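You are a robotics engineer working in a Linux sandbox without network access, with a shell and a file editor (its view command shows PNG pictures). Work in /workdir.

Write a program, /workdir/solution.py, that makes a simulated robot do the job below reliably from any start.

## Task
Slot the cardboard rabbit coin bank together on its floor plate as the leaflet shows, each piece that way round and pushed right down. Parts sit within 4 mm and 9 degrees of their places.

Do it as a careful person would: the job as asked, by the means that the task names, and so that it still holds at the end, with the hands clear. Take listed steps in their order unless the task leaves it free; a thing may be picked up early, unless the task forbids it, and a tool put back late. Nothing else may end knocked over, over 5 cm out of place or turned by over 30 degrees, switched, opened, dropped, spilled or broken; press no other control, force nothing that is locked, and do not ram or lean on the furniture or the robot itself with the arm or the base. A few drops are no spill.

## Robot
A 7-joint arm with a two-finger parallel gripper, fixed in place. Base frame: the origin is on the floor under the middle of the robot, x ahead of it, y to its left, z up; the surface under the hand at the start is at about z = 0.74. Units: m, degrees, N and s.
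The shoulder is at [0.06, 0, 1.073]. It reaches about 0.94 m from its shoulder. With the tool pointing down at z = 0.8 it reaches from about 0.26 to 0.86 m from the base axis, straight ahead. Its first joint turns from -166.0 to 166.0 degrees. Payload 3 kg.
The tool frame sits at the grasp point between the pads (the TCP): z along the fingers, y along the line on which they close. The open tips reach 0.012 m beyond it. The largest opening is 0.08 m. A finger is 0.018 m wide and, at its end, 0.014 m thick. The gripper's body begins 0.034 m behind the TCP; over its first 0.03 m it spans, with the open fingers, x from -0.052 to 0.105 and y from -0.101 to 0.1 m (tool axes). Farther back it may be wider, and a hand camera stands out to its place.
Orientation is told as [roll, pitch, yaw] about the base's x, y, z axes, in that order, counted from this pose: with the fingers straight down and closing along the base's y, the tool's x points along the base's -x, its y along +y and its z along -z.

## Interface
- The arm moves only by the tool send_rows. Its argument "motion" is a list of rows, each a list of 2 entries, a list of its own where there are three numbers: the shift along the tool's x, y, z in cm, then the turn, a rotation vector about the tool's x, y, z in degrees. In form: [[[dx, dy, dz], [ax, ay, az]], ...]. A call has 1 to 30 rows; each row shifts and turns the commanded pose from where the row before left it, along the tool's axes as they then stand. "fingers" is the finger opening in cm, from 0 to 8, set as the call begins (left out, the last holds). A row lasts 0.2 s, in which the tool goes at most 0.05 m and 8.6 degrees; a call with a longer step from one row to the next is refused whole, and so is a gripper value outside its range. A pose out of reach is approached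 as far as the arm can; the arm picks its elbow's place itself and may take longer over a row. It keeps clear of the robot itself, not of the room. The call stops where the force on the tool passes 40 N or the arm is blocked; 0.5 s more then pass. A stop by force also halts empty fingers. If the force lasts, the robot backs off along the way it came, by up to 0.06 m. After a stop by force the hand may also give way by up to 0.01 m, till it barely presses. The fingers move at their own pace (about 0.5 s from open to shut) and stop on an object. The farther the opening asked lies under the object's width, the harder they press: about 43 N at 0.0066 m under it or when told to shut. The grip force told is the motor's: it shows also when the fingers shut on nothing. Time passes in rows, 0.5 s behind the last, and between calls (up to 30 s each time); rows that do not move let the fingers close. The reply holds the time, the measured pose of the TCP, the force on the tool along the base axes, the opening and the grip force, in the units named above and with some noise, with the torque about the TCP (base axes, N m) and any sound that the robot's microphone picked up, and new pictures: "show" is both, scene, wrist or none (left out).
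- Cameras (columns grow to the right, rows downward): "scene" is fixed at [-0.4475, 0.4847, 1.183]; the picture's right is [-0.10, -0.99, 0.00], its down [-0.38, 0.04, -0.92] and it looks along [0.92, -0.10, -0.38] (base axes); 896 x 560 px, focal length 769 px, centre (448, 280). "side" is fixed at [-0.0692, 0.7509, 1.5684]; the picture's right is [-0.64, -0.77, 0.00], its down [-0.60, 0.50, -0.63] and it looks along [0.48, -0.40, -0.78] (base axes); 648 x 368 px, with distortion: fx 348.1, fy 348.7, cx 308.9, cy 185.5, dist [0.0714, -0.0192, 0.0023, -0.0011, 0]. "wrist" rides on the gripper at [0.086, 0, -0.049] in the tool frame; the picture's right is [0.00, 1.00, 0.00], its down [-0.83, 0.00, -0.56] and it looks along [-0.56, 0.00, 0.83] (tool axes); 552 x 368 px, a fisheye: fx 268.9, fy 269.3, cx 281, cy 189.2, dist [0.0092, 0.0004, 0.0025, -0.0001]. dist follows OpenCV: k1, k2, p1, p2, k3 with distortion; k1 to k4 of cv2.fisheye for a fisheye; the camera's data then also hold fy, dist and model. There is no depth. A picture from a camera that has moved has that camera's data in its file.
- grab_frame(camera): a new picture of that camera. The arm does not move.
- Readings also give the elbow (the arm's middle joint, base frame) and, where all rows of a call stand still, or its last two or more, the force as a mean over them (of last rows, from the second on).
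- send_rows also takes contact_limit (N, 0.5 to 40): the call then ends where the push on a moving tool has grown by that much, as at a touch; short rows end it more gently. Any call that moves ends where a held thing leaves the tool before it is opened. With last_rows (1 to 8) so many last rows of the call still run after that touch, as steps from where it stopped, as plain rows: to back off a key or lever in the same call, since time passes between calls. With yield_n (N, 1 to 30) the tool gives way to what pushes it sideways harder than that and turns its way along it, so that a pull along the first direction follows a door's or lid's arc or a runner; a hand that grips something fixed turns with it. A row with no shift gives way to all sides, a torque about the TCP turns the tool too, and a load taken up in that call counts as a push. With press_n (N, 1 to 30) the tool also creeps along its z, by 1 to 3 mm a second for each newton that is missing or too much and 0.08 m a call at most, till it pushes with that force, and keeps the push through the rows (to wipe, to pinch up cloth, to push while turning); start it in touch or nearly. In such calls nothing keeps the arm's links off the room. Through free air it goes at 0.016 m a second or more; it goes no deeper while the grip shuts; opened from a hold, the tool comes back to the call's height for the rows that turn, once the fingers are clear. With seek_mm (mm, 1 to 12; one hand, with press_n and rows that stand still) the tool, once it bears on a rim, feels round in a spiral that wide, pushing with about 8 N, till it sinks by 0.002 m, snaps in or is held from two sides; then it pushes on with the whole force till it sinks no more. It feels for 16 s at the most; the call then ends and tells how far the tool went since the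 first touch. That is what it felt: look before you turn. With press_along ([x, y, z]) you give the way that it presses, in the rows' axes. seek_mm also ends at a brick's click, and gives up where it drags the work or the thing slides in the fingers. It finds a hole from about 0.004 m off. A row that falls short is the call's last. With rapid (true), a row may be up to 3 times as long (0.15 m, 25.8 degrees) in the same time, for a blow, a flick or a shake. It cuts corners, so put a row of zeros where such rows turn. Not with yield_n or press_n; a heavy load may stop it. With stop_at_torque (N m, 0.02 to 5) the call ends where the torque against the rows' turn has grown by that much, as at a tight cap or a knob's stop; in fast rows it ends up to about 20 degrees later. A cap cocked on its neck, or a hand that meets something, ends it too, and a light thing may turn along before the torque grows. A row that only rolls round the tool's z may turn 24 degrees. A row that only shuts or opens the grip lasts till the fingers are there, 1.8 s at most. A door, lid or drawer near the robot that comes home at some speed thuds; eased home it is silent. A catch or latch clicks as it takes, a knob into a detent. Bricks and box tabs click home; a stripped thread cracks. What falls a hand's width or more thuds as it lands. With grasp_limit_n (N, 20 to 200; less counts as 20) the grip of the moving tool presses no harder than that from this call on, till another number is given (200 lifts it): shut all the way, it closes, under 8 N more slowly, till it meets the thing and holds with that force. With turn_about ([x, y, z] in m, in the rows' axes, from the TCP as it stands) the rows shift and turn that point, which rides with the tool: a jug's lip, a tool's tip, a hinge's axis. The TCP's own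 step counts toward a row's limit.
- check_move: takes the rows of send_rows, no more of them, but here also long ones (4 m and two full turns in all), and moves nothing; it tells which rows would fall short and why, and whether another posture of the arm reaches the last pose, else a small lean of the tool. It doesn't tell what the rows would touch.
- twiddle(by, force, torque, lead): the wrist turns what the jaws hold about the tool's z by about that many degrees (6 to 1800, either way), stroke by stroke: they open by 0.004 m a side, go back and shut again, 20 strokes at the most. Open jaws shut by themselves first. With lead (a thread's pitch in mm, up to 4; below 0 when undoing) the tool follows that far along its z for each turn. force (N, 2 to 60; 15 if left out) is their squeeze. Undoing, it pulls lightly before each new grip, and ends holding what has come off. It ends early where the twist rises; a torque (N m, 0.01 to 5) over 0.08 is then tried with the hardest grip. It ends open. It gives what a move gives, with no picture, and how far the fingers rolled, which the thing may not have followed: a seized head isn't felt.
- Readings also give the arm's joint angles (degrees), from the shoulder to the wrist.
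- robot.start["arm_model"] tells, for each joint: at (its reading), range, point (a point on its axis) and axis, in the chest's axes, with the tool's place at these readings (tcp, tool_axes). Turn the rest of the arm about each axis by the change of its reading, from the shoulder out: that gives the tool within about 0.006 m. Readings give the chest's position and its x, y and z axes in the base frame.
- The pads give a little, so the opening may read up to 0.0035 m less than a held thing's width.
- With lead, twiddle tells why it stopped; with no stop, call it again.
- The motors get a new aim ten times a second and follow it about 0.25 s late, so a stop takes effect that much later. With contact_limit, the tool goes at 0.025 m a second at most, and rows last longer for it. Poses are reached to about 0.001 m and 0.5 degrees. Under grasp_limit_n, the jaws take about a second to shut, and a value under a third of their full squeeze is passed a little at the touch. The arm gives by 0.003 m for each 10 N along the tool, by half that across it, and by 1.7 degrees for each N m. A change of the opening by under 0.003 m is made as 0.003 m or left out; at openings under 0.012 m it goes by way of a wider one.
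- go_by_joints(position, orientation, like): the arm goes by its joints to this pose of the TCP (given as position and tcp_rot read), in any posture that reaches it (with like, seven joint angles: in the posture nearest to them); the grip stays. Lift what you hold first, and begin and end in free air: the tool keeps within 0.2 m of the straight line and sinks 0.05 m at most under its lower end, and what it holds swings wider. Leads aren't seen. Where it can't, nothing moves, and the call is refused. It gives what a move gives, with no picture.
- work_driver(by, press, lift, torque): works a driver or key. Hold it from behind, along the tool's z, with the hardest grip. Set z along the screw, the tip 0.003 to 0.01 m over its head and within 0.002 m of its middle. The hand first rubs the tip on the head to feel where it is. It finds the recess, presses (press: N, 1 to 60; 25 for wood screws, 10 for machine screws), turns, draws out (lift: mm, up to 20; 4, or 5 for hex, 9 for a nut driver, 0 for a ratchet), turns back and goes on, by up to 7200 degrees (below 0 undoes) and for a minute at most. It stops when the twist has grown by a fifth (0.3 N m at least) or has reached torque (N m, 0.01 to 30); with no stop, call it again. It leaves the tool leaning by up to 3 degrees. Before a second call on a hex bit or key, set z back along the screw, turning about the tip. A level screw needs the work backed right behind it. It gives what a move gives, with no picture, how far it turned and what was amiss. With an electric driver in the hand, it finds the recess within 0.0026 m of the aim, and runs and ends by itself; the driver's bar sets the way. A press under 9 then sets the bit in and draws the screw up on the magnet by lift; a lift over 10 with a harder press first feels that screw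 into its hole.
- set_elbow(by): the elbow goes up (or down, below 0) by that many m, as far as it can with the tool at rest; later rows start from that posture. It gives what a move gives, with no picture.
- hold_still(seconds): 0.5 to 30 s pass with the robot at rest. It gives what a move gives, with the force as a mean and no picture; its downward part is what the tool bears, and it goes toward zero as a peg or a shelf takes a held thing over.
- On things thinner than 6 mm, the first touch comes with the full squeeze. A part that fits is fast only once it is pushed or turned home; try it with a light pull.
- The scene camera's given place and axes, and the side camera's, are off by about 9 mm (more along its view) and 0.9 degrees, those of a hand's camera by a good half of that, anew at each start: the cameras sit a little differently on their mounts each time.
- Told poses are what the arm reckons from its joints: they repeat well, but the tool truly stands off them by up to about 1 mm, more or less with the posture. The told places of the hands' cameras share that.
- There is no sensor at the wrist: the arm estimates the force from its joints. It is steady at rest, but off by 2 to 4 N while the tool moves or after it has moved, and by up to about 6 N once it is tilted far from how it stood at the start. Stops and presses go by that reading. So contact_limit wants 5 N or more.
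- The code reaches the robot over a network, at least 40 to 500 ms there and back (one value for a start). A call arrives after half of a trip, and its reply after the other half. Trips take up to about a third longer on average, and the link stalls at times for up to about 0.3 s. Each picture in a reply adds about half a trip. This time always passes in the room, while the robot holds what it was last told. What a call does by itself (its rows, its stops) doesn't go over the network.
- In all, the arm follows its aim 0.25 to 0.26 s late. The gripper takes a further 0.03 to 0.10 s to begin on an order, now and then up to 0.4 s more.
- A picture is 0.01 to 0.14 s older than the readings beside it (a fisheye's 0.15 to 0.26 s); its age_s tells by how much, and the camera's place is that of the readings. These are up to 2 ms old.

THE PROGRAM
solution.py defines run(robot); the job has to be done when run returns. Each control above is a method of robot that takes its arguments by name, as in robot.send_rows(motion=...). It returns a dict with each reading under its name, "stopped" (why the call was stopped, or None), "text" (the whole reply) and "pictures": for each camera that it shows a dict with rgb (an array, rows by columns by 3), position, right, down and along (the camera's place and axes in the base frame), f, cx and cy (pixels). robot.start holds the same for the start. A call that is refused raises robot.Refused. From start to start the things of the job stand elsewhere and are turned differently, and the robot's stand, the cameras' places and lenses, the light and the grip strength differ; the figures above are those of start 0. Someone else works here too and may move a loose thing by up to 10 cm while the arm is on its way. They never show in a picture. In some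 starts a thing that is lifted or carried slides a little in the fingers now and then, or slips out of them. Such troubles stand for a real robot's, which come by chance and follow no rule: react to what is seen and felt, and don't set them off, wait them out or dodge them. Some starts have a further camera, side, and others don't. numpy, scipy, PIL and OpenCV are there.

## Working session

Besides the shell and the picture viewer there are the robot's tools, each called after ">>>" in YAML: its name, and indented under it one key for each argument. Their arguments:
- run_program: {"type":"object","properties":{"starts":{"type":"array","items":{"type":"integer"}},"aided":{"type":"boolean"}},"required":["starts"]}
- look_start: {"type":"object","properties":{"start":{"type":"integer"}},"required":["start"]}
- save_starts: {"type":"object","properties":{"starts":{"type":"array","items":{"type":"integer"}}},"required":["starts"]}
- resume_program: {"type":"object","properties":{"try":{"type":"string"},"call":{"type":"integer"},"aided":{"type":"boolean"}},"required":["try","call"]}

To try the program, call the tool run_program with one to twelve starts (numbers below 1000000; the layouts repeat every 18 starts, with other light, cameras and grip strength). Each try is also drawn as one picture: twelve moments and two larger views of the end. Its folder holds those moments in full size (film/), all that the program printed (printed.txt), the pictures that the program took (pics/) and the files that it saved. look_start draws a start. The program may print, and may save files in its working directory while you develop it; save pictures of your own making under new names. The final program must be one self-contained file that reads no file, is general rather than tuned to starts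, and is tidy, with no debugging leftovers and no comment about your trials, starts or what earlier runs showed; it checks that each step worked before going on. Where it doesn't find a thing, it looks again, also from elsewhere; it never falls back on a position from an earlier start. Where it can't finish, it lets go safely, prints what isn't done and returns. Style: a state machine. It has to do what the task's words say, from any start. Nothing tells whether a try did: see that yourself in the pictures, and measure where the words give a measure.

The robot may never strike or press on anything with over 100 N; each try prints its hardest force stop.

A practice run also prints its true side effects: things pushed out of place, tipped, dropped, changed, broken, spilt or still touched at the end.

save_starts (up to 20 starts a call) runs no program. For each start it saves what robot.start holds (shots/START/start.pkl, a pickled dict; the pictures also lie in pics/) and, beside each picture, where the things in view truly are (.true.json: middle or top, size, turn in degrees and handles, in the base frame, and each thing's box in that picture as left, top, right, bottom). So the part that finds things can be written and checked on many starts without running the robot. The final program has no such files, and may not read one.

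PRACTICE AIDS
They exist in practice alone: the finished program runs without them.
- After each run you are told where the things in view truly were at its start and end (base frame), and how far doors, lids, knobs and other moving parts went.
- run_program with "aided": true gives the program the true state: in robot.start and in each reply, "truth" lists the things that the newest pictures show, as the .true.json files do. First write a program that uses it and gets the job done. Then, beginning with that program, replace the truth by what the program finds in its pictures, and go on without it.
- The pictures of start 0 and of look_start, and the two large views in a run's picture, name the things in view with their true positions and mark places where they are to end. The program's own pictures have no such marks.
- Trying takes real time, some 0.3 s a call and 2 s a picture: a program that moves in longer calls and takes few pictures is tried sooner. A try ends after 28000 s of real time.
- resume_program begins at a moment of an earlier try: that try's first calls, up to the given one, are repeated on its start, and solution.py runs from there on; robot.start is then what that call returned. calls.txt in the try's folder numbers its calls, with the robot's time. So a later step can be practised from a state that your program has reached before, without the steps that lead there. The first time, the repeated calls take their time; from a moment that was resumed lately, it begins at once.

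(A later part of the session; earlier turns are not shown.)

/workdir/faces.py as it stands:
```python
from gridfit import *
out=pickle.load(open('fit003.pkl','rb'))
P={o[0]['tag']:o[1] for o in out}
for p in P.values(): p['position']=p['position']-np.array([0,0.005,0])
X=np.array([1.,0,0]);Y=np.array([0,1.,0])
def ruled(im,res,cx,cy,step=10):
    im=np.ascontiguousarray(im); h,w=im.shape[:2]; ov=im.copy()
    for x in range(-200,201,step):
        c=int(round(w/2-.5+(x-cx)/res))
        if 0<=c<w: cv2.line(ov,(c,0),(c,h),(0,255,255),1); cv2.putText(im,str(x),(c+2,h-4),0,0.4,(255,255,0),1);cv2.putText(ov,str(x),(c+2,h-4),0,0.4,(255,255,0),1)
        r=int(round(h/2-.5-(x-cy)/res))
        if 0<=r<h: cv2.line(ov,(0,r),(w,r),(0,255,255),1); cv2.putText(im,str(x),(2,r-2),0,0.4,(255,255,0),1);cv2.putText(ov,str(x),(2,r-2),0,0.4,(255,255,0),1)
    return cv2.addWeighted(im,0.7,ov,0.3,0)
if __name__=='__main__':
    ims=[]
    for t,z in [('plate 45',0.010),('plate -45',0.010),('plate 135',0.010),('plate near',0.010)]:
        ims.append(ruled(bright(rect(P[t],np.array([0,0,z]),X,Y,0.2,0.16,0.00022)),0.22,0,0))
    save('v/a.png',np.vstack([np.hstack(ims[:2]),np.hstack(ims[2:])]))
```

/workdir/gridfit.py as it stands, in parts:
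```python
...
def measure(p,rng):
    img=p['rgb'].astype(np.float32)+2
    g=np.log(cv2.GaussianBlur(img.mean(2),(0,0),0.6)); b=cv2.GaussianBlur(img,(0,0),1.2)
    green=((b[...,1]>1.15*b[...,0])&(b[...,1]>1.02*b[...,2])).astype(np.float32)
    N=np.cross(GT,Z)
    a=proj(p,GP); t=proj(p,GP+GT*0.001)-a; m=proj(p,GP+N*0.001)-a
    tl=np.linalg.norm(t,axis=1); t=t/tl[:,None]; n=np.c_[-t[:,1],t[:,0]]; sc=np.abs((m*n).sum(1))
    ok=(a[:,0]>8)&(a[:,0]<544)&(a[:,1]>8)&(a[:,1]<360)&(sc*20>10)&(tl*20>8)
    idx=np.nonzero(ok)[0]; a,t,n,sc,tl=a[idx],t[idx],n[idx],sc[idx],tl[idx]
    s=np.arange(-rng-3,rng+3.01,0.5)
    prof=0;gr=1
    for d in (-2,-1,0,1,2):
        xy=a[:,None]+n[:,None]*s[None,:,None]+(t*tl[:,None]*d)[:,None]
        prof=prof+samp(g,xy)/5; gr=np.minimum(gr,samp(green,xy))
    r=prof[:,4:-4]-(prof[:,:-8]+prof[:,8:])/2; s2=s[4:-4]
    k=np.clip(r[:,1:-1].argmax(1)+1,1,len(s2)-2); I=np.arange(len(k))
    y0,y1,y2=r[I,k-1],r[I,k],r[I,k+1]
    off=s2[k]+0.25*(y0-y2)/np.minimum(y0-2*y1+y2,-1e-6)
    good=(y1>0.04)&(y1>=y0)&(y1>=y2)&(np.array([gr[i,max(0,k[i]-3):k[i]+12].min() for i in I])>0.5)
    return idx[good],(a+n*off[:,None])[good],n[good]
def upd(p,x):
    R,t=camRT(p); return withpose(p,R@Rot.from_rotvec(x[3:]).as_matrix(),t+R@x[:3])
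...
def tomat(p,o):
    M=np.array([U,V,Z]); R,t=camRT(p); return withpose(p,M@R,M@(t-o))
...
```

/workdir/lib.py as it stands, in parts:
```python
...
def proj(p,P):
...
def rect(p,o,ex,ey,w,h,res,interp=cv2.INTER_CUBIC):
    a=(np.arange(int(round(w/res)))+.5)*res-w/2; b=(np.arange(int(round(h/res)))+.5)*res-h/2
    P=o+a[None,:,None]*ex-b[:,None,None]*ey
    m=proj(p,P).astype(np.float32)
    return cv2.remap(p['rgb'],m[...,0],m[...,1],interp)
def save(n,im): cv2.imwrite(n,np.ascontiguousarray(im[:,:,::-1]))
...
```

```bash
cd /workdir; head -60 runs/004_start3/printed.txt | cut -c1-220
```

```text
go [0.5  0.05 1.08] err [-0.1 -1.1  0.2] [ 0.1733 -0.0998  0.1   ] None [-2.3, 1.0, 0.9] [66.9, -33.2, -54.1, 135.8, -28.4, 67.7, -30.8] 4.1 0.0801 0.0
go [ 0.4295 -0.0936  0.9722] err [-0.076 -0.602  0.032] [ 0.0827 -0.1046 -0.2756] None [-0.8, -1.5, 0.2] [35.7, -26.9, -43.0, 155.0, -50.0, 56.8, 31.3] 6.4 0.0801 0.1
grip 2.0 0.0203 0.1 [-0.5, -1.0, -0.1] [-0.02, -0.11, 0.02] [0.4295, -0.0939, 0.9723] None 7.6
go [ 0.4295 -0.0936  0.9722] err [-0.476 -0.302 -0.368] [0.0906 0.0884 0.287 ] None [-1.7, -1.9, -2.2] [48.2, -33.7, -54.4, 154.1, -56.9, 63.7, -54.4] 10.6 0.0203 0.1
go [ 0.4226 -0.2639  1.0841] err [-0.964 -0.066 -0.24 ] [0.1906 0.0844 0.087 ] None [-0.5, 1.3, -1.3] [36.8, -44.7, -55.9, 139.7, -59.8, 76.4, -79.1] 12.5 0.0203 0.0
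go [ 0.4226 -0.2639  1.0841] err [-0.464  0.034 -0.04 ] [ 0.0747 -0.3043 -0.0754] None [0.2, -1.4, -1.8] [24.7, -35.3, -48.2, 141.0, -51.8, 67.0, 5.9] 15.5 0.0203 0.1
go [0.5  0.05 1.08] err [-0.5  0.1  0. ] [-0.0677 -0.1882  0.4   ] None [0.5, 1.3, -1.1] [64.9, -31.8, -52.4, 136.0, -27.1, 67.0, -42.0] 18.1 0.0203 0.1
go [0.5989 0.3387 0.96  ] err [-0.3194  0.7959  0.1   ] [ 0.0002 -0.1414  0.2001] None [-0.2, 0.4, 1.0] [75.6, 31.4, -49.3, 104.6, 27.9, 56.9, -120.5] 20.5 0.0245 0.1
go [0.5989 0.3387 0.885 ] err [ 0.3806 -0.7041  1.5   ] [ 0.0705 -0.2122 -0.0998] None [-0.4, 0.8, -0.5] [71.8, 37.6, -44.1, 106.2, 33.6, 49.8, -123.7] 21.4 0.0245 0.2
go [0.5989 0.3387 0.855 ] err [ 0.0806 -0.3041  1.5   ] [ 0.0707 -0.2121  0.0002] None [-0.1, 1.7, 0.4] [69.8, 40.2, -41.2, 106.2, 35.4, 47.0, -124.7] 22.9 0.0245 0.0
grip 0.0 0.0038 25.4 [0.0, 2.0, 0.7] [-0.19, 0.03, -0.05] [0.599, 0.3384, 0.856] None 23.8
go [0.5989 0.3387 0.885 ] err [ 0.0806 -0.4041  1.4   ] [ 0.0707 -0.2121  0.0002] None [-0.9, 0.3, -0.7] [71.8, 37.5, -43.9, 106.2, 33.5, 49.7, -123.6] 26.0 0.0038 25.3
go [0.5989 0.3387 1.    ] err [-0.4194 -0.3041  0.5   ] [-0.     -0.1414  0.0001] None [-1.4, 1.0, -1.4] [76.8, 27.9, -51.1, 103.0, 24.6, 60.8, -118.4] 27.2 0.0038 24.6
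go [0.5  0.05 1.08] err [-1.1  0.2  0.3] [-0.1964 -0.2479  0.1003] None [-1.1, 2.2, -0.5] [65.2, -32.1, -52.4, 136.0, -27.5, 67.3, -41.4] 29.7 0.0038 24.9
go [ 0.4232 -0.2492  1.1742] err [-1.1648 -0.1309  1.2423] [ 0.0829 -0.1045 -0.0756] None [-0.7, 0.0, -3.0] [26.3, -39.2, -40.9, 132.0, -47.0, 80.9, 2.8] 32.4 0.0038 25.0
grip 0.0 0.0038 24.9 [-0.8, -0.5, -2.8] [-0.06, -0.15, 0.06] [0.4219, -0.2487, 1.175] None 33.1
time_s: 33.1
position: [0.4219, -0.2487, 1.175]
tcp_rot: [-22.1, -0.2, -2.4]
wrist_force: [-0.8, -0.5, -2.8]
mean force: [-0.65, -0.46, -2.88]
wrist_torque: [-0.06, -0.15, 0.06]
gripper_width: 0.0038
grasp_force: 24.9
joint angles: [26.3, -39.3, -40.8, 132.1, -47.1, 80.8, 2.9]
elbow: [-0.052, -0.1149, 1.357]
joints allow a turn about the tool's z of: [130.0, -230.0]
chest position: [-0.0, -0.0002, 1.0731]
chest axes: [[1.0, 0.0, 0.0], [0.0, 1.0, 0.0], [0.0, 0.0, 1.0]]
go [0.5  0.05 1.08] err [-0.1 -0.1  0.7] [-0.0684 -0.1879 -0.    ] None [-0.5, 1.2, -0.7] [65.6, -32.2, -52.9, 135.8, -27.6, 67.3, -41.3] 35.8 0.0038 24.5
go [0.6449 0.0099 0.947 ] err [0.4186 0.2005 0.6   ] [ 0.212  -0.0711 -0.2002] None [-0.6, 0.1, 0.4] [117.4, -37.0, -110.2, 115.8, -41.8, 57.4, -106.5] 38.2 0.0038 25.0
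go [0.6449 0.0099 0.885 ] err [0.1186 0.3005 0.2   ] [ 0.2119 -0.0713 -0.3002] None [-0.4, 0.8, -0.3] [122.8, -41.5, -118.0, 116.7, -47.6, 51.9, -103.3] 39.1 0.0038 25.7
grip 4 0.0395 0.0 [0.0, 0.8, -0.2] [-0.03, -0.03, -0.15] [0.6451, 0.01, 0.8853] None 40.1
go [0.6449 0.0099 0.997 ] err [-0.2814 -0.5995  0.8   ] [ 0.2125 -0.2118  0.2   ] None [-0.9, 1.2, -0.9] [113.3, -33.3, -104.5, 114.2, -36.9, 61.9, -109.7] 41.2 0.0395 0.1
go [0.5  0.05 1.08] err [-0.8 -0.7  0.3] [-0.1974 -0.247  -0.3997] None [-1.7, 0.4, -0.1] [62.3, -30.2, -50.4, 136.2, -25.3, 66.2, -42.8] 43.6 0.0395 0.0
go [0.6979 0.2397 0.96  ] err [ 0.3856 -0.8092  2.1   ] [-0.0713 -0.2119 -0.2998] None [-1.2, 1.5, -0.1] [57.1, 38.1, -45.4, 92.6, 29.7, 61.8, -131.2] 46.7 0.0238 0.2
go [0.6979 0.2397 0.87  ] err [ 0.2856 -0.1092  1.    ] [-0.1422 -0.2825 -0.2997] None [-1.7, -0.1, -0.1] [54.3, 45.4, -40.6, 94.2, 34.9, 53.5, -133.9] 48.6 0.0238 0.1
go [0.6979 0.2397 0.84  ] err [ 0.6856 -0.1092  1.2   ] [-0.2127 -0.2116 -0.3   ] None [0.6, 1.6, 2.3] [52.8, 47.9, -38.4, 94.0, 36.0, 51.0, -134.5] 50.0 0.0238 0.0
grip 0.0 0.0038 25.1 [0.2, 1.4, 2.1] [-0.14, 0.0, 0.01] [0.6986, 0.2395, 0.8413] None 51.0
go [0.6979 0.2397 0.87  ] err [ 0.7856 -0.2092  1.1   ] [-0.2125 -0.2118 -0.2   ] None [-1.4, 0.2, -1.7] [54.3, 45.4, -40.6, 94.2, 34.9, 53.6, -133.9] 53.2 0.0038 24.7
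go [0.6979 0.2397 1.    ] err [-0.5144 -0.0092  1.2   ] [-0.2125 -0.2118 -0.2   ] None [-0.4, 1.4, -0.4] [58.0, 35.6, -47.0, 90.7, 27.6, 65.8, -129.9] 54.5 0.0038 24.9
go [0.5  0.05 1.08] err [-0.3 -0.1  0.5] [-0.3503 -0.0853  0.0005] None [-1.5, 2.3, 0.0] [63.4, -30.6, -51.1, 135.9, -25.9, 66.7, -42.5] 57.0 0.0038 24.8
go [ 0.4231 -0.252   1.1672] err [-1.2508 -0.8252  0.5971] [-0.0129 -0.0004 -0.1757] None [-0.3, 0.9, -1.9] [24.9, -38.2, -40.8, 132.7, -46.7, 79.2, 2.3] 59.5 0.0038 24.8
grip 0.0 0.0038 24.2 [-0.4, 0.2, -1.7] [-0.02, -0.13, -0.05] [0.422, -0.2523, 1.1679] None 60.3

go [0.5  0.05 1.08] err [ 0.1 -0.9  0.8] [0.1282 0.0598 0.0001] None [-0.5, -0.2, -0.2] [63.9, -30.9, -51.7, 135.8, -25.9, 66.8, -42.7] 62.9 0.0038 25.2
go [ 0.7297 -0.075   0.947 ] err [0.1658 0.3533 1.2   ] [ 0.1409 -0.2831 -0.1997] None [-0.9, 0.9, 0.6] [126.9, -46.5, -120.4, 94.1, -43.4, 65.1, -116.9] 65.3 0.0038 25.4
go [ 0.7297 -0.075   0.87  ] err [ 0.1658 -0.8467  0.2   ] [ 0.2116 -0.2127 -0.3   ] None [0.0, 0.2, -0.5] [129.7, -52.3, -125.8, 95.2, -48.4, 58.7, -114.5] 66.4 0.0038 25.2
grip 4 0.0395 0.0 [0.0, 0.4, -0.2] [-0.03, 0.08, -0.16] [0.7299, -0.0754, 0.8711] None 67.4
go [ 0.7297 -0.075   0.997 ] err [ 0.0658 -0.1467  0.8   ] [-0.2836 -0.2821 -0.3   ] None [0.8, 0.0, -1.4] [125.8, -43.3, -117.5, 92.0, -40.7, 69.8, -118.3] 68.7 0.0395 0.1
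go [0.5  0.05 1.08] err [-0.5  0.   0. ] [-0.0343 -0.0939 -0.1   ] None [1.1, 0.3, -0.1] [59.8, -28.7, -48.4, 136.2, -23.3, 65.6, -44.6] 71.2 0.0395 0.0
go [0.3366 0.601  0.96  ] err [ 1.0172 -1.1408  0.9   ] [ 0.1413 -0.1415 -0.1   ] None [-0.8, 2.0, 0.0] [90.1, 28.8, -28.7, 99.2, 16.1, 56.0, -79.6] 75.5 0.0238 0.0
go [0.3366 0.601  0.853 ] err [0.4172 0.4592 0.2   ] [ 0.1412 -0.1417 -0.2   ] None [0.1, 0.6, -0.2] [87.4, 38.5, -24.7, 100.6, 21.3, 45.4, -82.5] 77.4 0.0238 0.0
go [0.3366 0.601  0.823 ] err [ 0.8172  0.1592 -0.1   ] [ 0.1412 -0.1417 -0.2   ] None [0.4, -0.5, 1.3] [86.1, 41.5, -22.9, 100.2, 22.3, 42.6, -83.1] 78.8 0.0238 0.1
grip 0.0 0.0038 24.6 [0.0, -0.5, 1.5] [0.11, 0.07, -0.01] [0.3375, 0.6011, 0.8227] None 79.8
go [0.3366 0.601  0.853 ] err [0.3172 0.3592 0.1   ] [ 0.1412 -0.1417 -0.2   ] None [-0.7, 0.3, -1.3] [86.6, 38.2, -23.7, 100.7, 20.4, 45.2, -82.0] 81.8 0.0038 25.0
go [0.3366 0.601  1.    ] err [0.3172 0.2592 1.    ] [ 0.1412 -0.1417 -0.2   ] None [-0.1, 0.0, -0.9] [90.8, 26.2, -29.7, 96.8, 14.5, 60.7, -78.4] 83.2 0.0038 25.1
go [0.5  0.05 1.08] err [-0.2  0.   0. ] [-0.0344 -0.0939 -0.2   ] None [-0.4, 1.9, -1.1] [61.7, -29.7, -49.9, 136.1, -24.6, 66.0, -43.5] 86.8 0.0038 25.2
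go [ 0.4229 -0.2552  1.1593] err [-1.0216  0.3547 -0.3209] [-0.0244 -0.3002  0.2243] None [-0.5, 1.2, -1.2] [22.7, -37.4, -40.3, 134.1, -46.4, 76.6, 1.6] 89.5 0.0038 25.1
grip 0.0 0.0038 24.8 [-0.3, 1.1, -0.7] [-0.16, -0.23, -0.07] [0.422, -0.2547, 1.159] None 90.3
```

View /workdir/runs/004_start3/film.png

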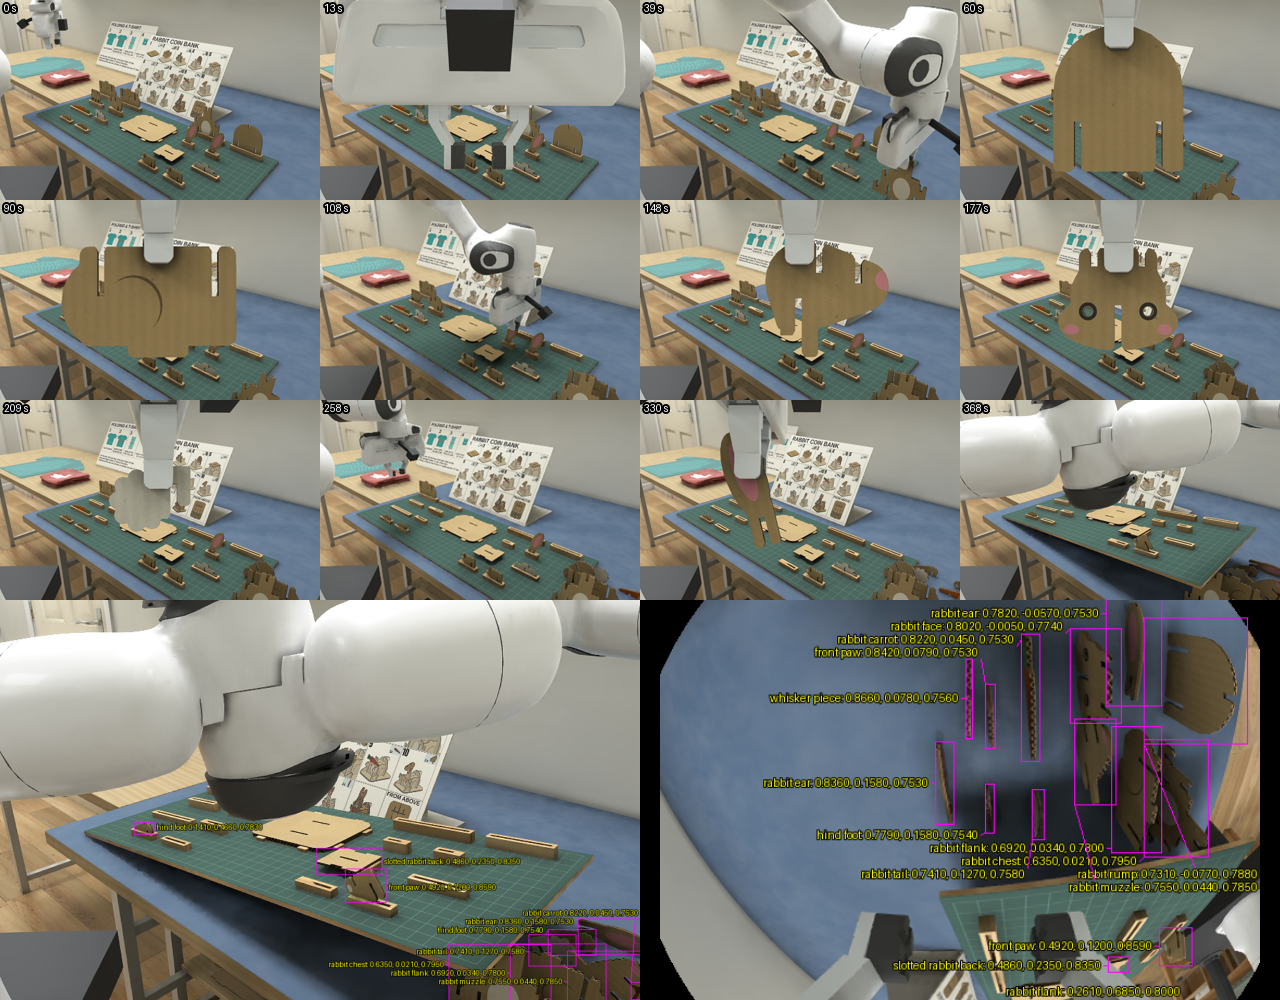

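```bash
cd /workdir; awk '/^go/{print NR": "$0}' runs/004_start3/printed.txt | sed -n '66,135p' | cut -c1-200 | grep -v "xx" | awk 'NR%1==0' | sed -n '1,70p' | cut -c1-175 | tail -42; python3 -c "
from lib import *
L=pickle.load(open('runs/004_start3/log.pkl','rb'))
S=[l for l in L if l['rgb'].shape[0]==560]
print([l['tag'] for l in S])
ims=[l['rgb'] for l in S]
save('v/a.png',np.vstack([np.hstack(ims[i*2:i*2+2]) for i in range(2)]))
ims=[i[:,180:720] for i in ims[4:]]
save('v/b.png',np.vstack([np.hstack(ims[i*4:i*4+4]) for i in range(3)]))
"
```

```text
136: go [0.1605 0.5508 0.805 ] err [ 0.3868 -0.0362 -0.9   ] [ 0.0708 -0.0706  0.1   ] None [0.4, 0.4, -1.1] [98.6, 29.5, -17.7, 124.0, 18.1, 28.8, -68.0] 234.2 0.0035 25.5
137: go [0.1605 0.5508 1.    ] err [ 0.2868  0.2638 -1.5   ] [ 0.0708 -0.0706  0.1   ] None [-0.2, -0.5, -1.2] [100.7, 7.2, -21.5, 121.3, 3.3, 52.0, -57.8] 235.8 0.0035 25.3
138: go [0.5  0.05 1.08] err [-0.3 -0.8 -0.1] [ 0.1193 -0.2564 -0.1003] None [-0.5, 1.3, -0.2] [62.4, -30.4, -50.5, 136.3, -25.3, 66.1, -43.1] 239.6 0.0035 25.0
139: go [ 0.4226 -0.2641  1.1371] err [-0.3568 -1.0669 -0.1657] [ 0.187  -0.0088 -0.1757] None [1.3, 2.8, -2.2] [23.5, -36.5, -43.6, 135.5, -47.9, 73.9, 2.3] 242.3 0.0035 24.6
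142: go [0.5  0.05 1.08] err [ 0.3 -0.1 -0.4] [ 0.0256 -0.2221 -0.0002] None [0.5, 0.0, 0.3] [62.5, -30.1, -50.6, 136.1, -25.2, 66.1, -43.2] 245.7 0.0035 24.9
143: go [0.8358 0.0311 0.947 ] err [ 0.5998 -1.1127 -0.3   ] [ 0.1417 -0.2827  0.1003] None [-1.2, 2.9, 2.1] [22.2, 57.5, -37.7, 56.8, 32.5, 74.4, -145.0] 248.6 0.0035 24.7
144: go [0.8358 0.0311 0.805 ] err [ 1.0998 -1.2127  0.2   ] [ 0.071  -0.3535  0.1005] None [-1.1, 3.2, 1.2] [20.9, 68.3, -33.9, 57.7, 35.7, 62.7, -146.1] 250.0 0.0035 24.8
146: go [0.8358 0.0311 0.997 ] err [-0.2002 -0.1127  1.    ] [ 0.0002 -0.2828  0.1003] None [-0.3, 1.3, -1.0] [22.1, 56.1, -40.3, 52.2, 33.0, 80.6, -144.2] 252.7 0.0395 0.1
147: go [0.5  0.05 1.08] err [ 0.2 -1.  -0.4] [-0.1375 -0.3756 -0.2   ] None [-0.4, 2.2, -0.6] [61.1, -29.5, -49.6, 136.3, -24.5, 65.6, -43.7] 255.2 0.0395 0.1
148: go [0.1937 0.4045 0.96  ] err [-0.0473 -0.6651 -1.5   ] [-0.3535 -0.071   0.0995] None [0.0, 1.6, 0.3] [101.0, -12.3, -29.9, 149.1, -9.3, 42.3, -56.5] 258.5 0.0234 0.1
149: go [0.1937 0.4045 0.805 ] err [ 0.4527 -0.5651 -0.6   ] [-0.2828  0.0002 -0.1003] None [-0.4, 0.6, 0.9] [100.4, 15.8, -24.4, 149.7, 22.0, 17.2, -79.1] 259.9 0.0234 0.0
150: go [0.1937 0.4045 0.775 ] err [ 0.4527 -0.5651 -1.6   ] [-0.3536 -0.0704 -0.1005] None [0.0, 0.9, -0.7] [95.0, 21.4, -17.6, 148.0, 28.1, 13.3, -83.8] 261.3 0.0234 0.1
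152: go [0.1937 0.4045 0.805 ] err [ 0.3527 -0.7651 -0.3   ] [ 0.2121 -0.0709 -0.1002] None [-0.8, 1.6, -1.1] [99.0, 15.5, -23.0, 150.1, 21.6, 16.4, -78.9] 264.3 0.0038 25.1
153: go [0.1937 0.4045 1.    ] err [ 0.2527 -0.4651 -0.9   ] [-0.0709 -0.2121 -0.0998] None [1.0, 1.5, -1.2] [104.2, -18.1, -32.4, 146.7, -12.9, 49.5, -53.4] 265.8 0.0038 24.9
154: go [0.5  0.05 1.08] err [-0.1  0.1 -0.2] [-0.188   0.0682  0.1   ] None [0.2, 1.8, 0.5] [65.1, -31.5, -52.5, 135.8, -26.9, 67.2, -41.9] 269.6 0.0038 24.8
155: go [ 0.4226 -0.2641  1.1371] err [-1.2568 -0.2669  0.9343] [-0.1128  0.0036  0.0243] None [0.1, -0.5, -1.2] [24.9, -37.6, -44.2, 135.6, -49.0, 74.9, 2.8] 272.2 0.0038 24.
158: go [0.5  0.05 1.08] err [-0.3 -1.8  0.1] [-0.1282 -0.0597 -0.0999] None [0.3, 0.3, 0.3] [64.8, -31.7, -52.5, 135.9, -27.0, 67.2, -41.9] 276.3 0.0038 25.0
159: go [0.7863 0.1513 0.947 ] err [ 0.2973 -2.0209 -0.1   ] [-0.0706  0.0708 -0.2   ] None [-0.2, 0.6, -0.6] [39.4, 50.6, -42.3, 72.6, 33.7, 69.3, -138.8] 279.3 0.0038 25.2
160: go [0.7863 0.1513 0.805 ] err [ 0.8973 -1.3209  1.5   ] [-0.0708 -0.0706 -0.2   ] None [-1.1, 1.5, 0.3] [36.7, 61.5, -36.5, 73.3, 38.3, 57.3, -140.6] 280.6 0.0038 25.0
162: go [0.7863 0.1513 0.997 ] err [-0.2027 -0.7209  0.5   ] [-0.1414  0.0002 -0.2001] None [-0.1, 1.8, -0.1] [39.6, 47.9, -43.9, 69.7, 32.1, 74.4, -137.6] 283.9 0.0395 0.0
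163: go [0.5  0.05 1.08] err [ 0.3 -0.8 -0.2] [-0.1718 -0.4695 -0.2   ] None [-0.4, 1.7, -0.7] [63.0, -30.7, -50.9, 136.3, -26.0, 66.1, -42.5] 286.5 0.0395 0.0
164: go [0.4172 0.181  0.96  ] err [-0.093  -0.2193 -0.1   ] [-0.0711 -0.212  -0.1998] None [0.1, 0.3, 1.1] [84.7, -28.9, -60.2, 152.1, -34.3, 48.4, -82.6] 288.9 0.0238 0.1
165: go [0.4172 0.181  0.814 ] err [ 0.907  -1.2193 -0.3   ] [-0.1414  0.0002 -0.2001] None [-1.0, 1.1, 1.3] [143.7, -19.4, -126.1, 152.3, -45.7, 22.2, -75.4] 290.4 0.0238 0.0
166: go [0.4172 0.181  0.784 ] err [ 0.107  -0.5193 -0.2   ] [-0.1415 -0.1413 -0.1   ] None [-0.3, 0.8, 0.7] [146.3, -27.7, -131.4, 149.0, -61.4, 23.6, -64.1] 291.8 0.0238 0.1
168: go [0.4172 0.181  0.814 ] err [ 0.407  -1.2193 -0.    ] [-0.1415 -0.1413 -0.1   ] None [-0.8, 1.4, -1.3] [135.4, -24.8, -119.2, 151.2, -55.1, 26.7, -69.1] 294.8 0.0035 25
169: go [0.4172 0.181  1.    ] err [-0.093  -1.4193 -0.1   ] [-0.2123 -0.2119 -0.1   ] None [-1.5, 1.2, -1.7] [86.3, -37.5, -58.7, 149.1, -37.7, 58.8, -79.3] 296.4 0.0035 25.2
170: go [0.5  0.05 1.08] err [-0.2 -0.4  0.4] [ 0.   0.  -0.1] None [-0.9, 0.9, -1.1] [67.5, -33.5, -54.4, 135.6, -28.9, 68.2, -40.2] 298.8 0.0035 25.1
171: go [ 0.4226 -0.2624  1.1412] err [-0.7252 -0.8503  0.4614] [-0.2127  0.0078 -0.0757] None [-0.6, 0.0, -1.3] [27.1, -38.8, -45.2, 135.0, -50.1, 76.7, 3.8] 301.4 0.0035 24.
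174: go [0.5  0.05 1.08] err [ 0.1 -0.7  1. ] [ 0.1191 -0.2566 -0.2003] None [-0.4, 1.6, -0.3] [67.1, -33.4, -54.1, 135.7, -28.7, 67.9, -40.2] 304.8 0.0035 25.1
175: go [0.8712 0.0665 0.947 ] err [-16.6556  -1.568    6.9   ] [-0.2862 -0.1345 -2.8003] None [-1.4, 0.3, 0.1] [163.6, -78.4, -101.8, 36.0, -74.1, 92.6, -113.4] 307.7 0.0035 
176: go [0.8712 0.0665 0.814 ] err [-15.8556  -2.768    7.5   ] [-0.1483 -0.2793 -2.7997] None [-1.0, -0.1, -0.5] [161.3, -87.7, -105.3, 40.5, -77.1, 81.7, -111.5] 309.1 0.003
178: go [0.8712 0.0665 0.997 ] err [-17.6556  -2.468  -17.2   ] [-0.0837 -0.493  -2.9989] None [-0.9, 1.5, -0.7] [163.8, -79.5, -92.9, 34.5, -81.9, 96.6, -113.4] 311.7 0.0395 
179: go [0.5  0.05 1.08] err [-19.4  16.4 -21. ] [-0.0686 -0.7248 -2.7012] None [-0.1, 0.9, 0.6] [96.9, -76.6, -64.5, 136.3, -62.9, 96.6, -9.4] 314.6 0.0395 0.0
180: go [0.6102 0.2143 0.96  ] err [-10.2332  10.7466 -19.5   ] [-0.0148 -0.5656 -2.9986] None [-1.0, 0.4, 0.4] [132.6, -79.5, -86.3, 112.9, -79.4, 89.1, -66.2] 317.1 0.0234 0
181: go [0.6102 0.2143 0.861 ] err [ -9.5332  10.4466 -19.2   ] [-0.0837 -0.493  -2.9989] None [-1.0, 1.9, 0.5] [133.8, -81.4, -97.5, 113.5, -85.5, 79.7, -65.6] 318.3 0.0234 0
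182: go [0.6102 0.2143 0.831 ] err [ -9.6332  10.5466 -18.8   ] [-0.0837 -0.493  -2.9989] None [-1.2, 2.5, 1.6] [134.5, -82.6, -100.6, 113.0, -87.8, 77.3, -65.3] 319.7 0.0234 
184: go [0.6102 0.2143 0.861 ] err [ -9.3332  10.7466 -18.7   ] [-0.0148 -0.5656 -2.9986] None [-1.0, 1.6, -1.0] [133.9, -80.7, -97.8, 113.5, -84.9, 79.0, -65.6] 322.7 0.0035 
185: go [0.6102 0.2143 1.    ] err [-10.4332  10.0466 -18.5   ] [-0.0837 -0.493  -2.9989] None [0.1, 2.6, -0.7] [132.3, -73.7, -84.3, 111.5, -73.3, 89.1, -67.5] 324.1 0.0035 2
186: go [0.5  0.05 1.08] err [-19.7  16.5 -19.6] [ 0.226  -0.5186 -2.9014] None [0.4, 0.7, -0.8] [94.6, -72.3, -64.7, 136.6, -60.0, 92.9, -11.1] 326.5 0.0035 25.3
187: go [ 0.423  -0.2537  1.163 ] err [-35.2824  20.7583 -20.9301] [-0.0395 -0.3993 -2.9757] None [-0.1, 0.6, -1.9] [53.3, -70.3, -49.9, 137.8, -67.5, 108.1, 22.4] 329.2 0.003
190: go [0.5  0.05 1.08] err [-19.4  15.3 -19.6] [ 0.1334 -0.4819 -2.801 ] None [-1.2, 1.1, 0.0] [94.3, -71.9, -64.8, 136.5, -59.8, 92.7, -11.4] 333.3 0.0035 25.0
191: go [0.8217 0.1867 0.947 ] err [-11.8581  -1.0762 -16.7   ] [-0.0806 -0.3515 -3.1995] None [0.6, 0.1, 0.0] [159.8, -79.2, -97.5, 57.5, -77.2, 89.3, -95.2] 336.0 0.0035 25.
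['hand y', 'hand x', 'fing x', 'fing y', 'chest', 'rump', 'flank', 'ear', 'muzzle', 'face', 'tail', 'carrot', 'foot', 'paw', 'ear2', 'whisker']
```

View /workdir/v/a.png

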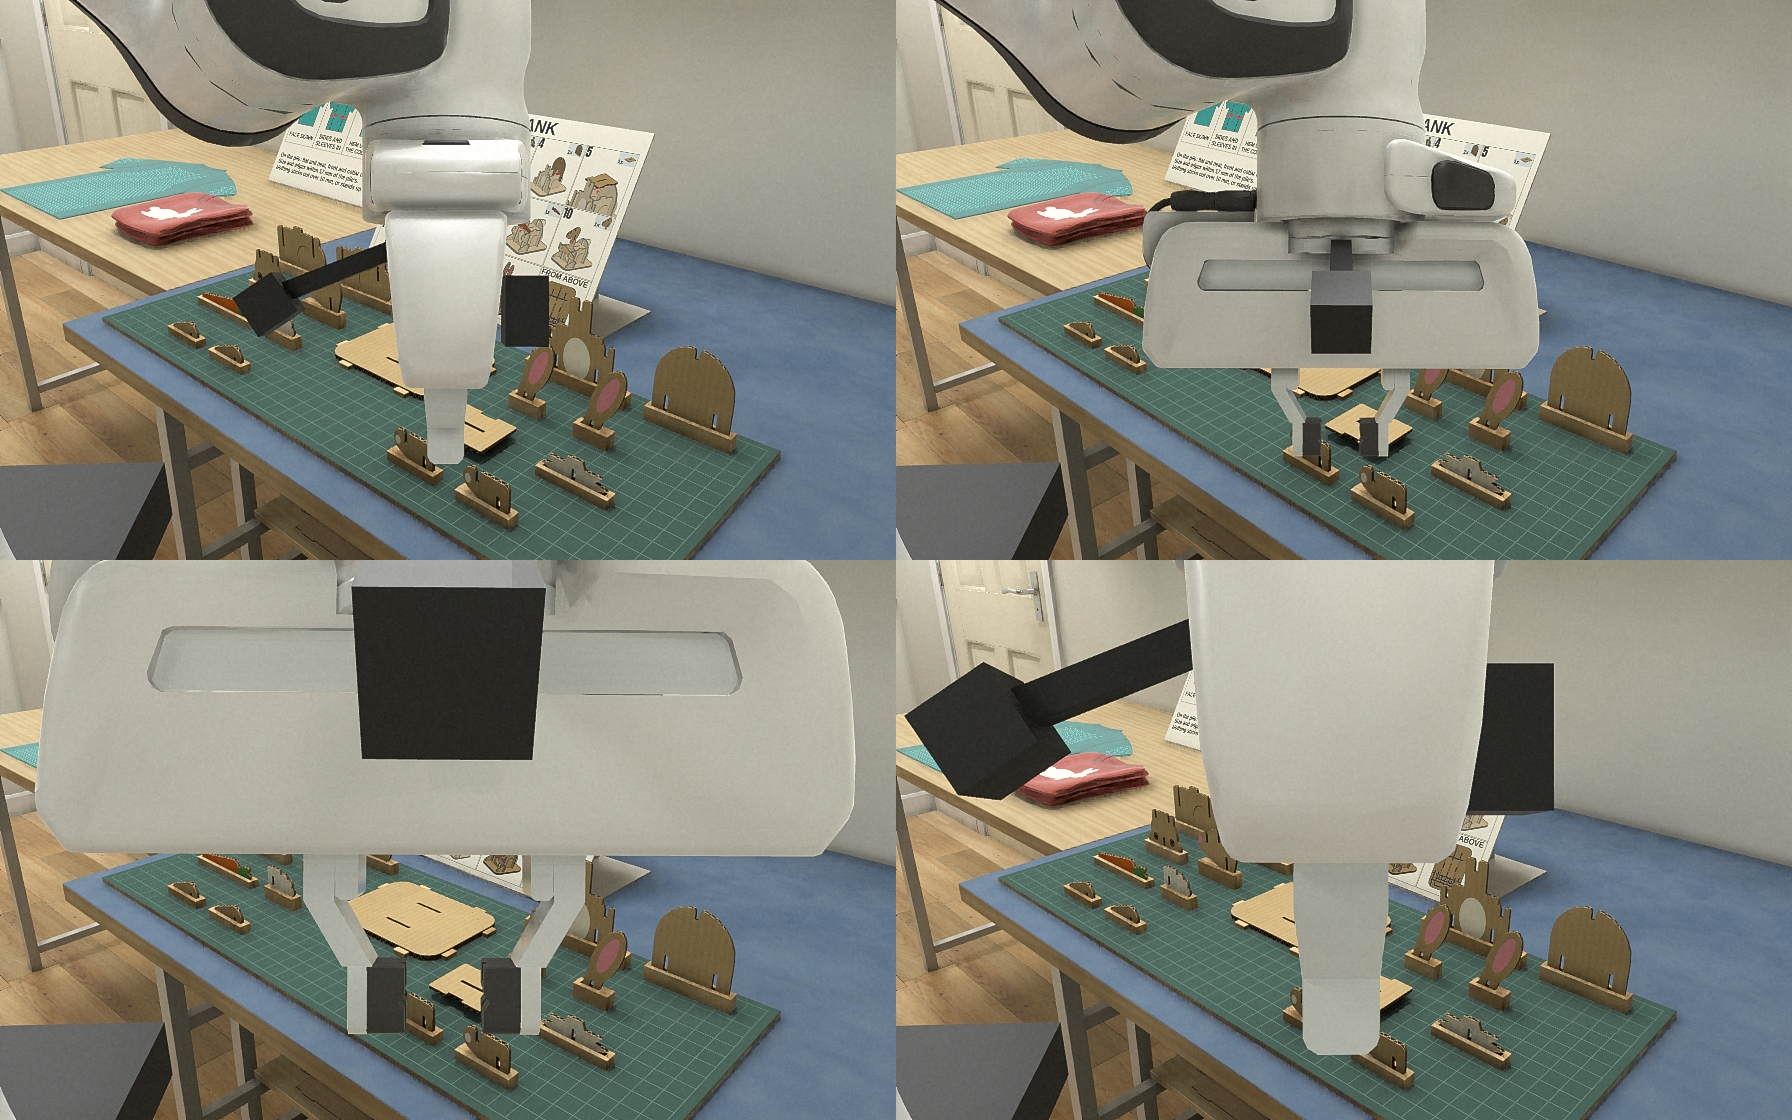

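View /workdir/v/b.png

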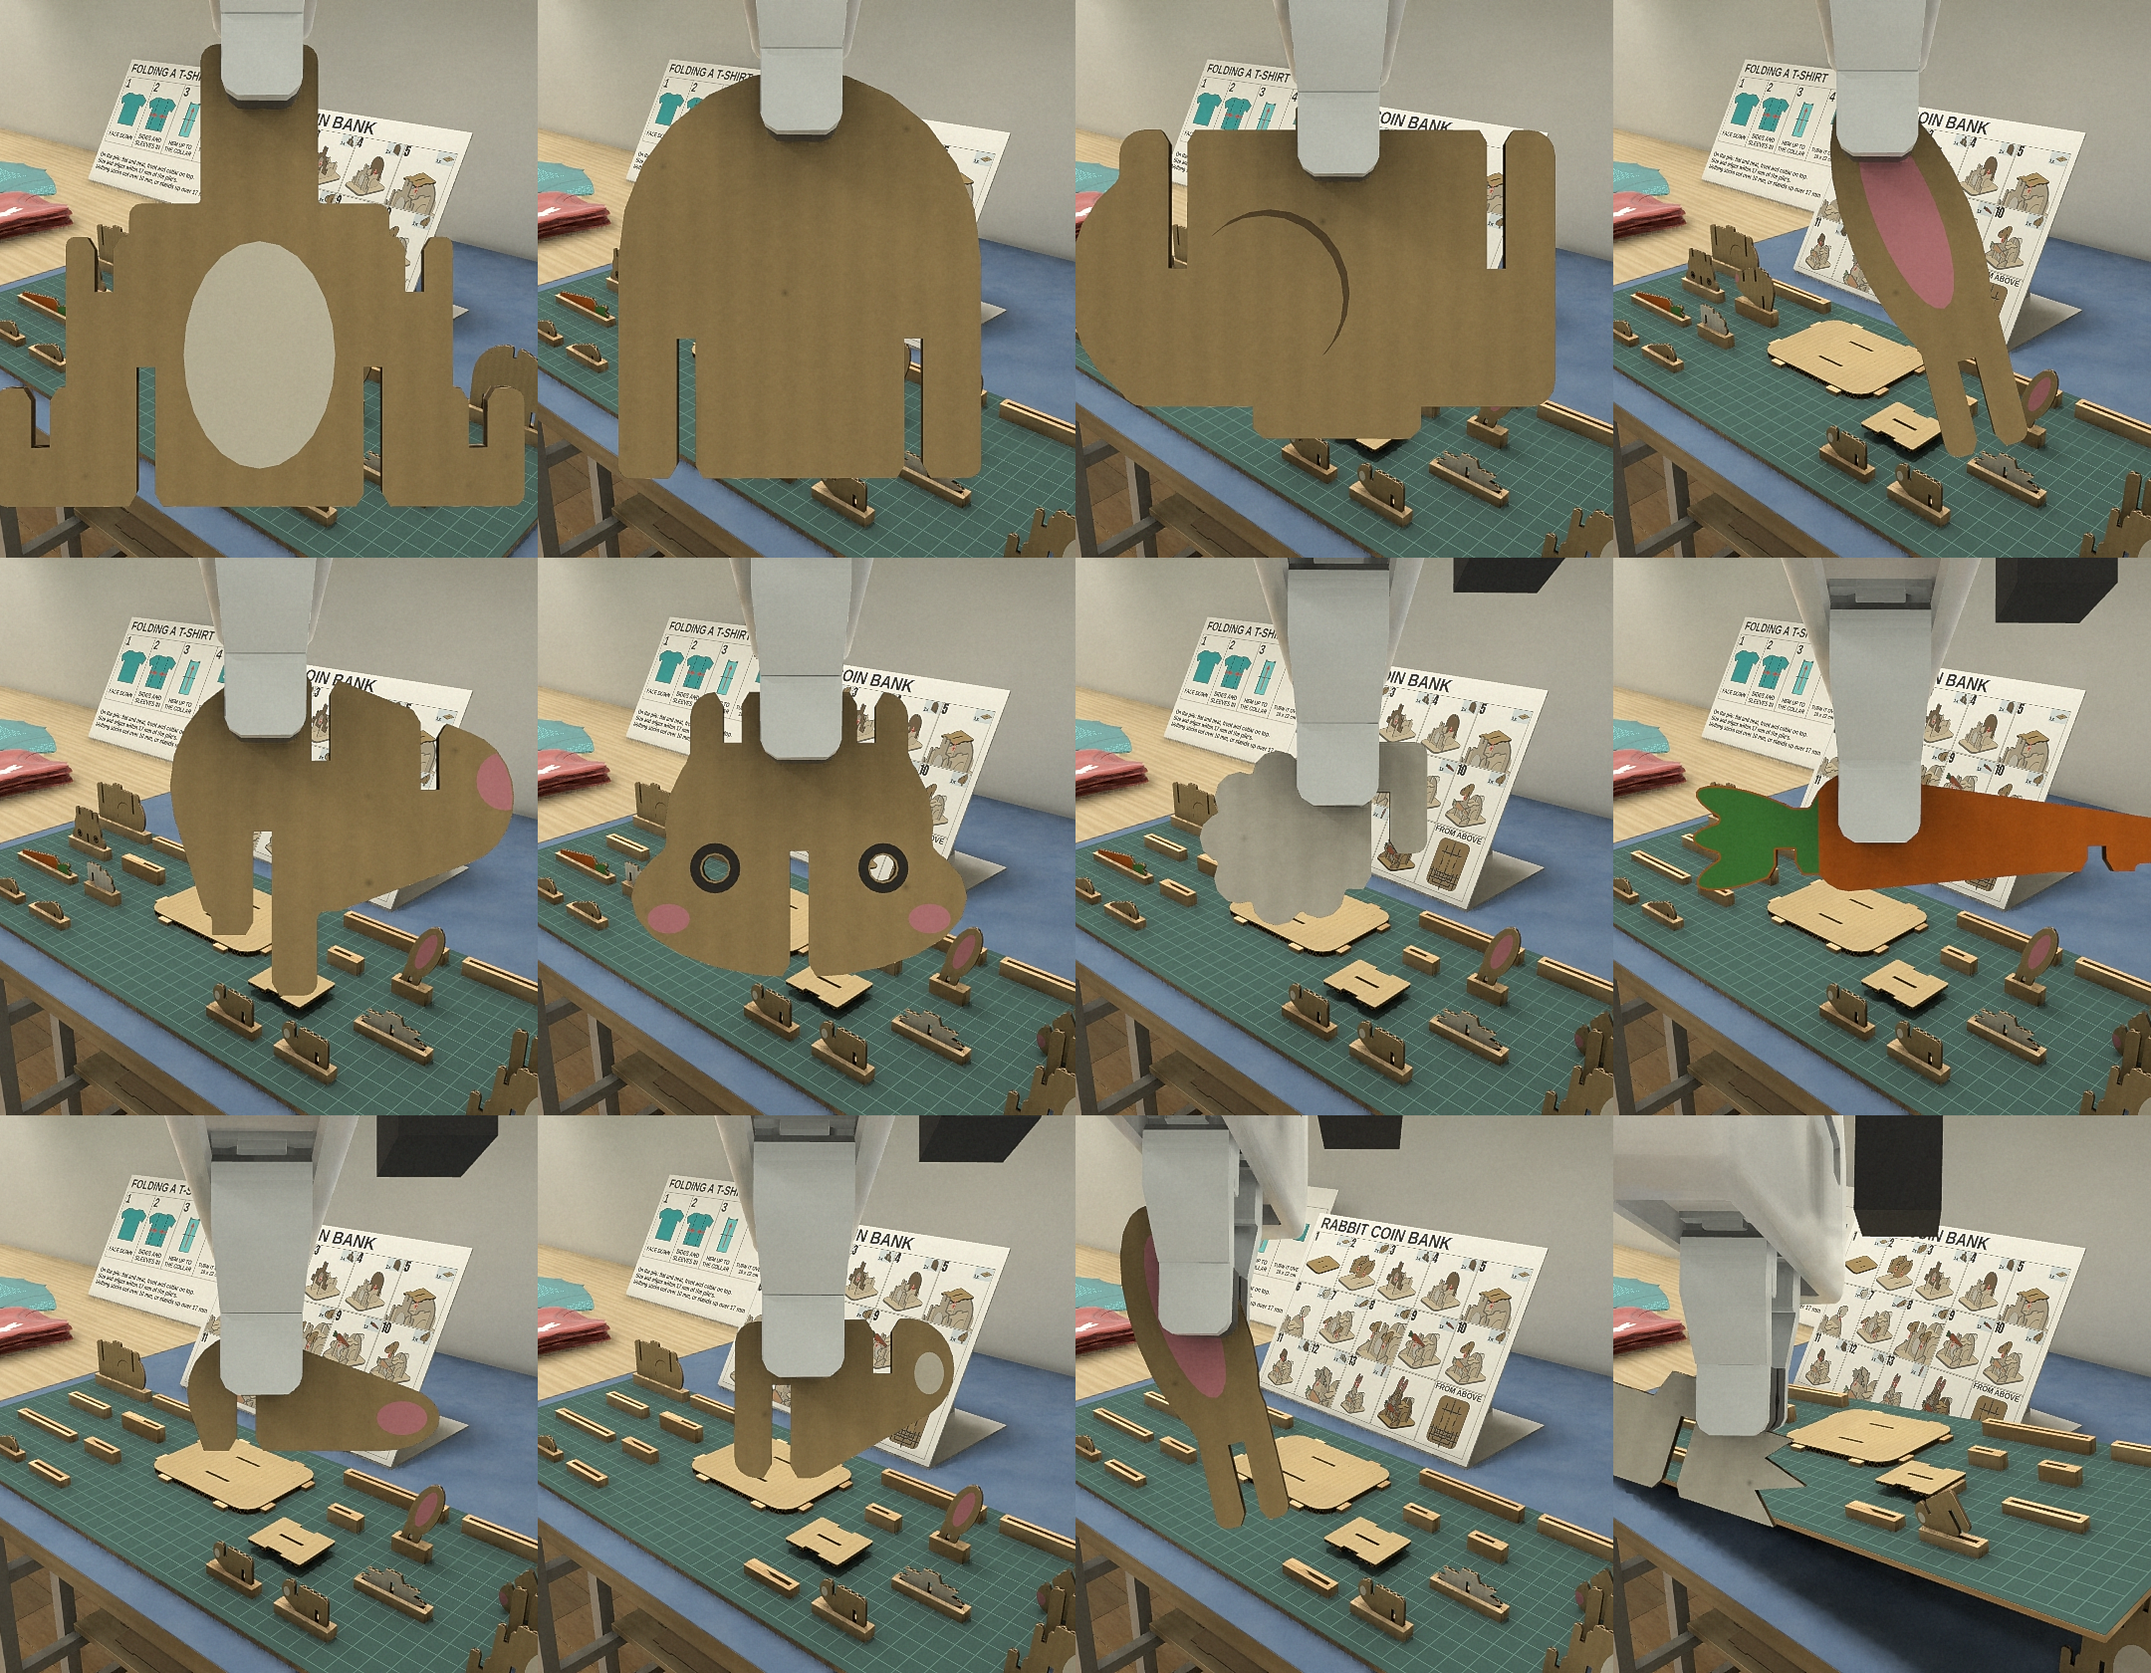

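```bash
cd /workdir; cat > show.py <<'EOF'
from gridfit import *
import gridfit
from faces import ruled
L=pickle.load(open('runs/004_start3/log.pkl','rb'))
s=pickle.load(open('shots/3/start.pkl','rb'))
o=-0.001*U+0.578*V+0.7467*Z
# scene camera: coarse from hand-picked points, fine from the grid
p0=tomat(s['pictures']['scene'],o)
import re
src=open('gridfit.py').read().replace('544','888').replace('360','552').replace('sc*20>10','sc*20>7').replace('tl*20>8','tl*20>5')
ns={'__name__':'x'}; exec(src,ns)
pts=np.array([[0,0.005+0.027,0.008],[0,0.005-0.027,0.008],[0.165,-0.075,0.014],[0.185,0.085,0.11],[-0.41,-0.2,0],[0.41,0.12,0]])
print(proj(p0,pts))
best=None
for dx in range(-20,21,2):
  for dy in range(-20,21,2):
    p=upd(p0,np.array([0,0,0,-dy/769,dx/769,0]))
    e=np.linalg.norm(proj(p,pts[:3])-np.array([[429,345],[400,361],[473,428]]),axis=1).sum()
    if best is None or e<best[0]: best=(e,p)
print(best[0])
p,ob,res=ns['fit'](best[1],(3,3,3,2,2,2,2))
print(len(res),np.median(abs(res)),p['position']-p0['position'],proj(p,pts))
pickle.dump(p,open('scene3.pkl','wb'))
M=np.array([U,V,Z])
out={}
for l in L:
    if l['rgb'].shape[0]!=560 or 'x' in l['tag'].split() or 'y' in l['tag'].split(): continue
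    q=dict(p); q['rgb']=l['rgb']
    t,R=l['tcp']; t=M@(t-o); R=M@R
    c=t-0.002*R[:,1]+0.045*R[:,2]
    im=rect(q,c,R[:,0],-R[:,2],0.18,0.14,0.0001)
    out[l['tag']]=im
pickle.dump(out,open('faces_scene.pkl','wb'))
for n,im in out.items():
    hsv=cv2.cvtColor(im,cv2.COLOR_RGB2HSV)
save('v/a.png',np.vstack([np.hstack([ruled(out[n],0.1,0,-45,10)[::,::] for n in ns_]) for ns_ in (['chest'],)]))
EOF
python3 show.py
```

```text
[[432.2898 346.1538]
 [402.093  360.7291]
 [475.1744 423.2644]
 [582.1677 300.1386]
 [110.3245 316.832 ]
 [778.3977 446.9348]]
6.754726123579649
1524 0.03538389023923058 [-0.0095  0.0099 -0.0092] [[428.451  347.1931]
 [397.6737 361.9124]
 [472.039  425.6523]
 [581.1675 300.3963]
 [100.9478 316.8893]
 [781.0586 450.2242]]
```

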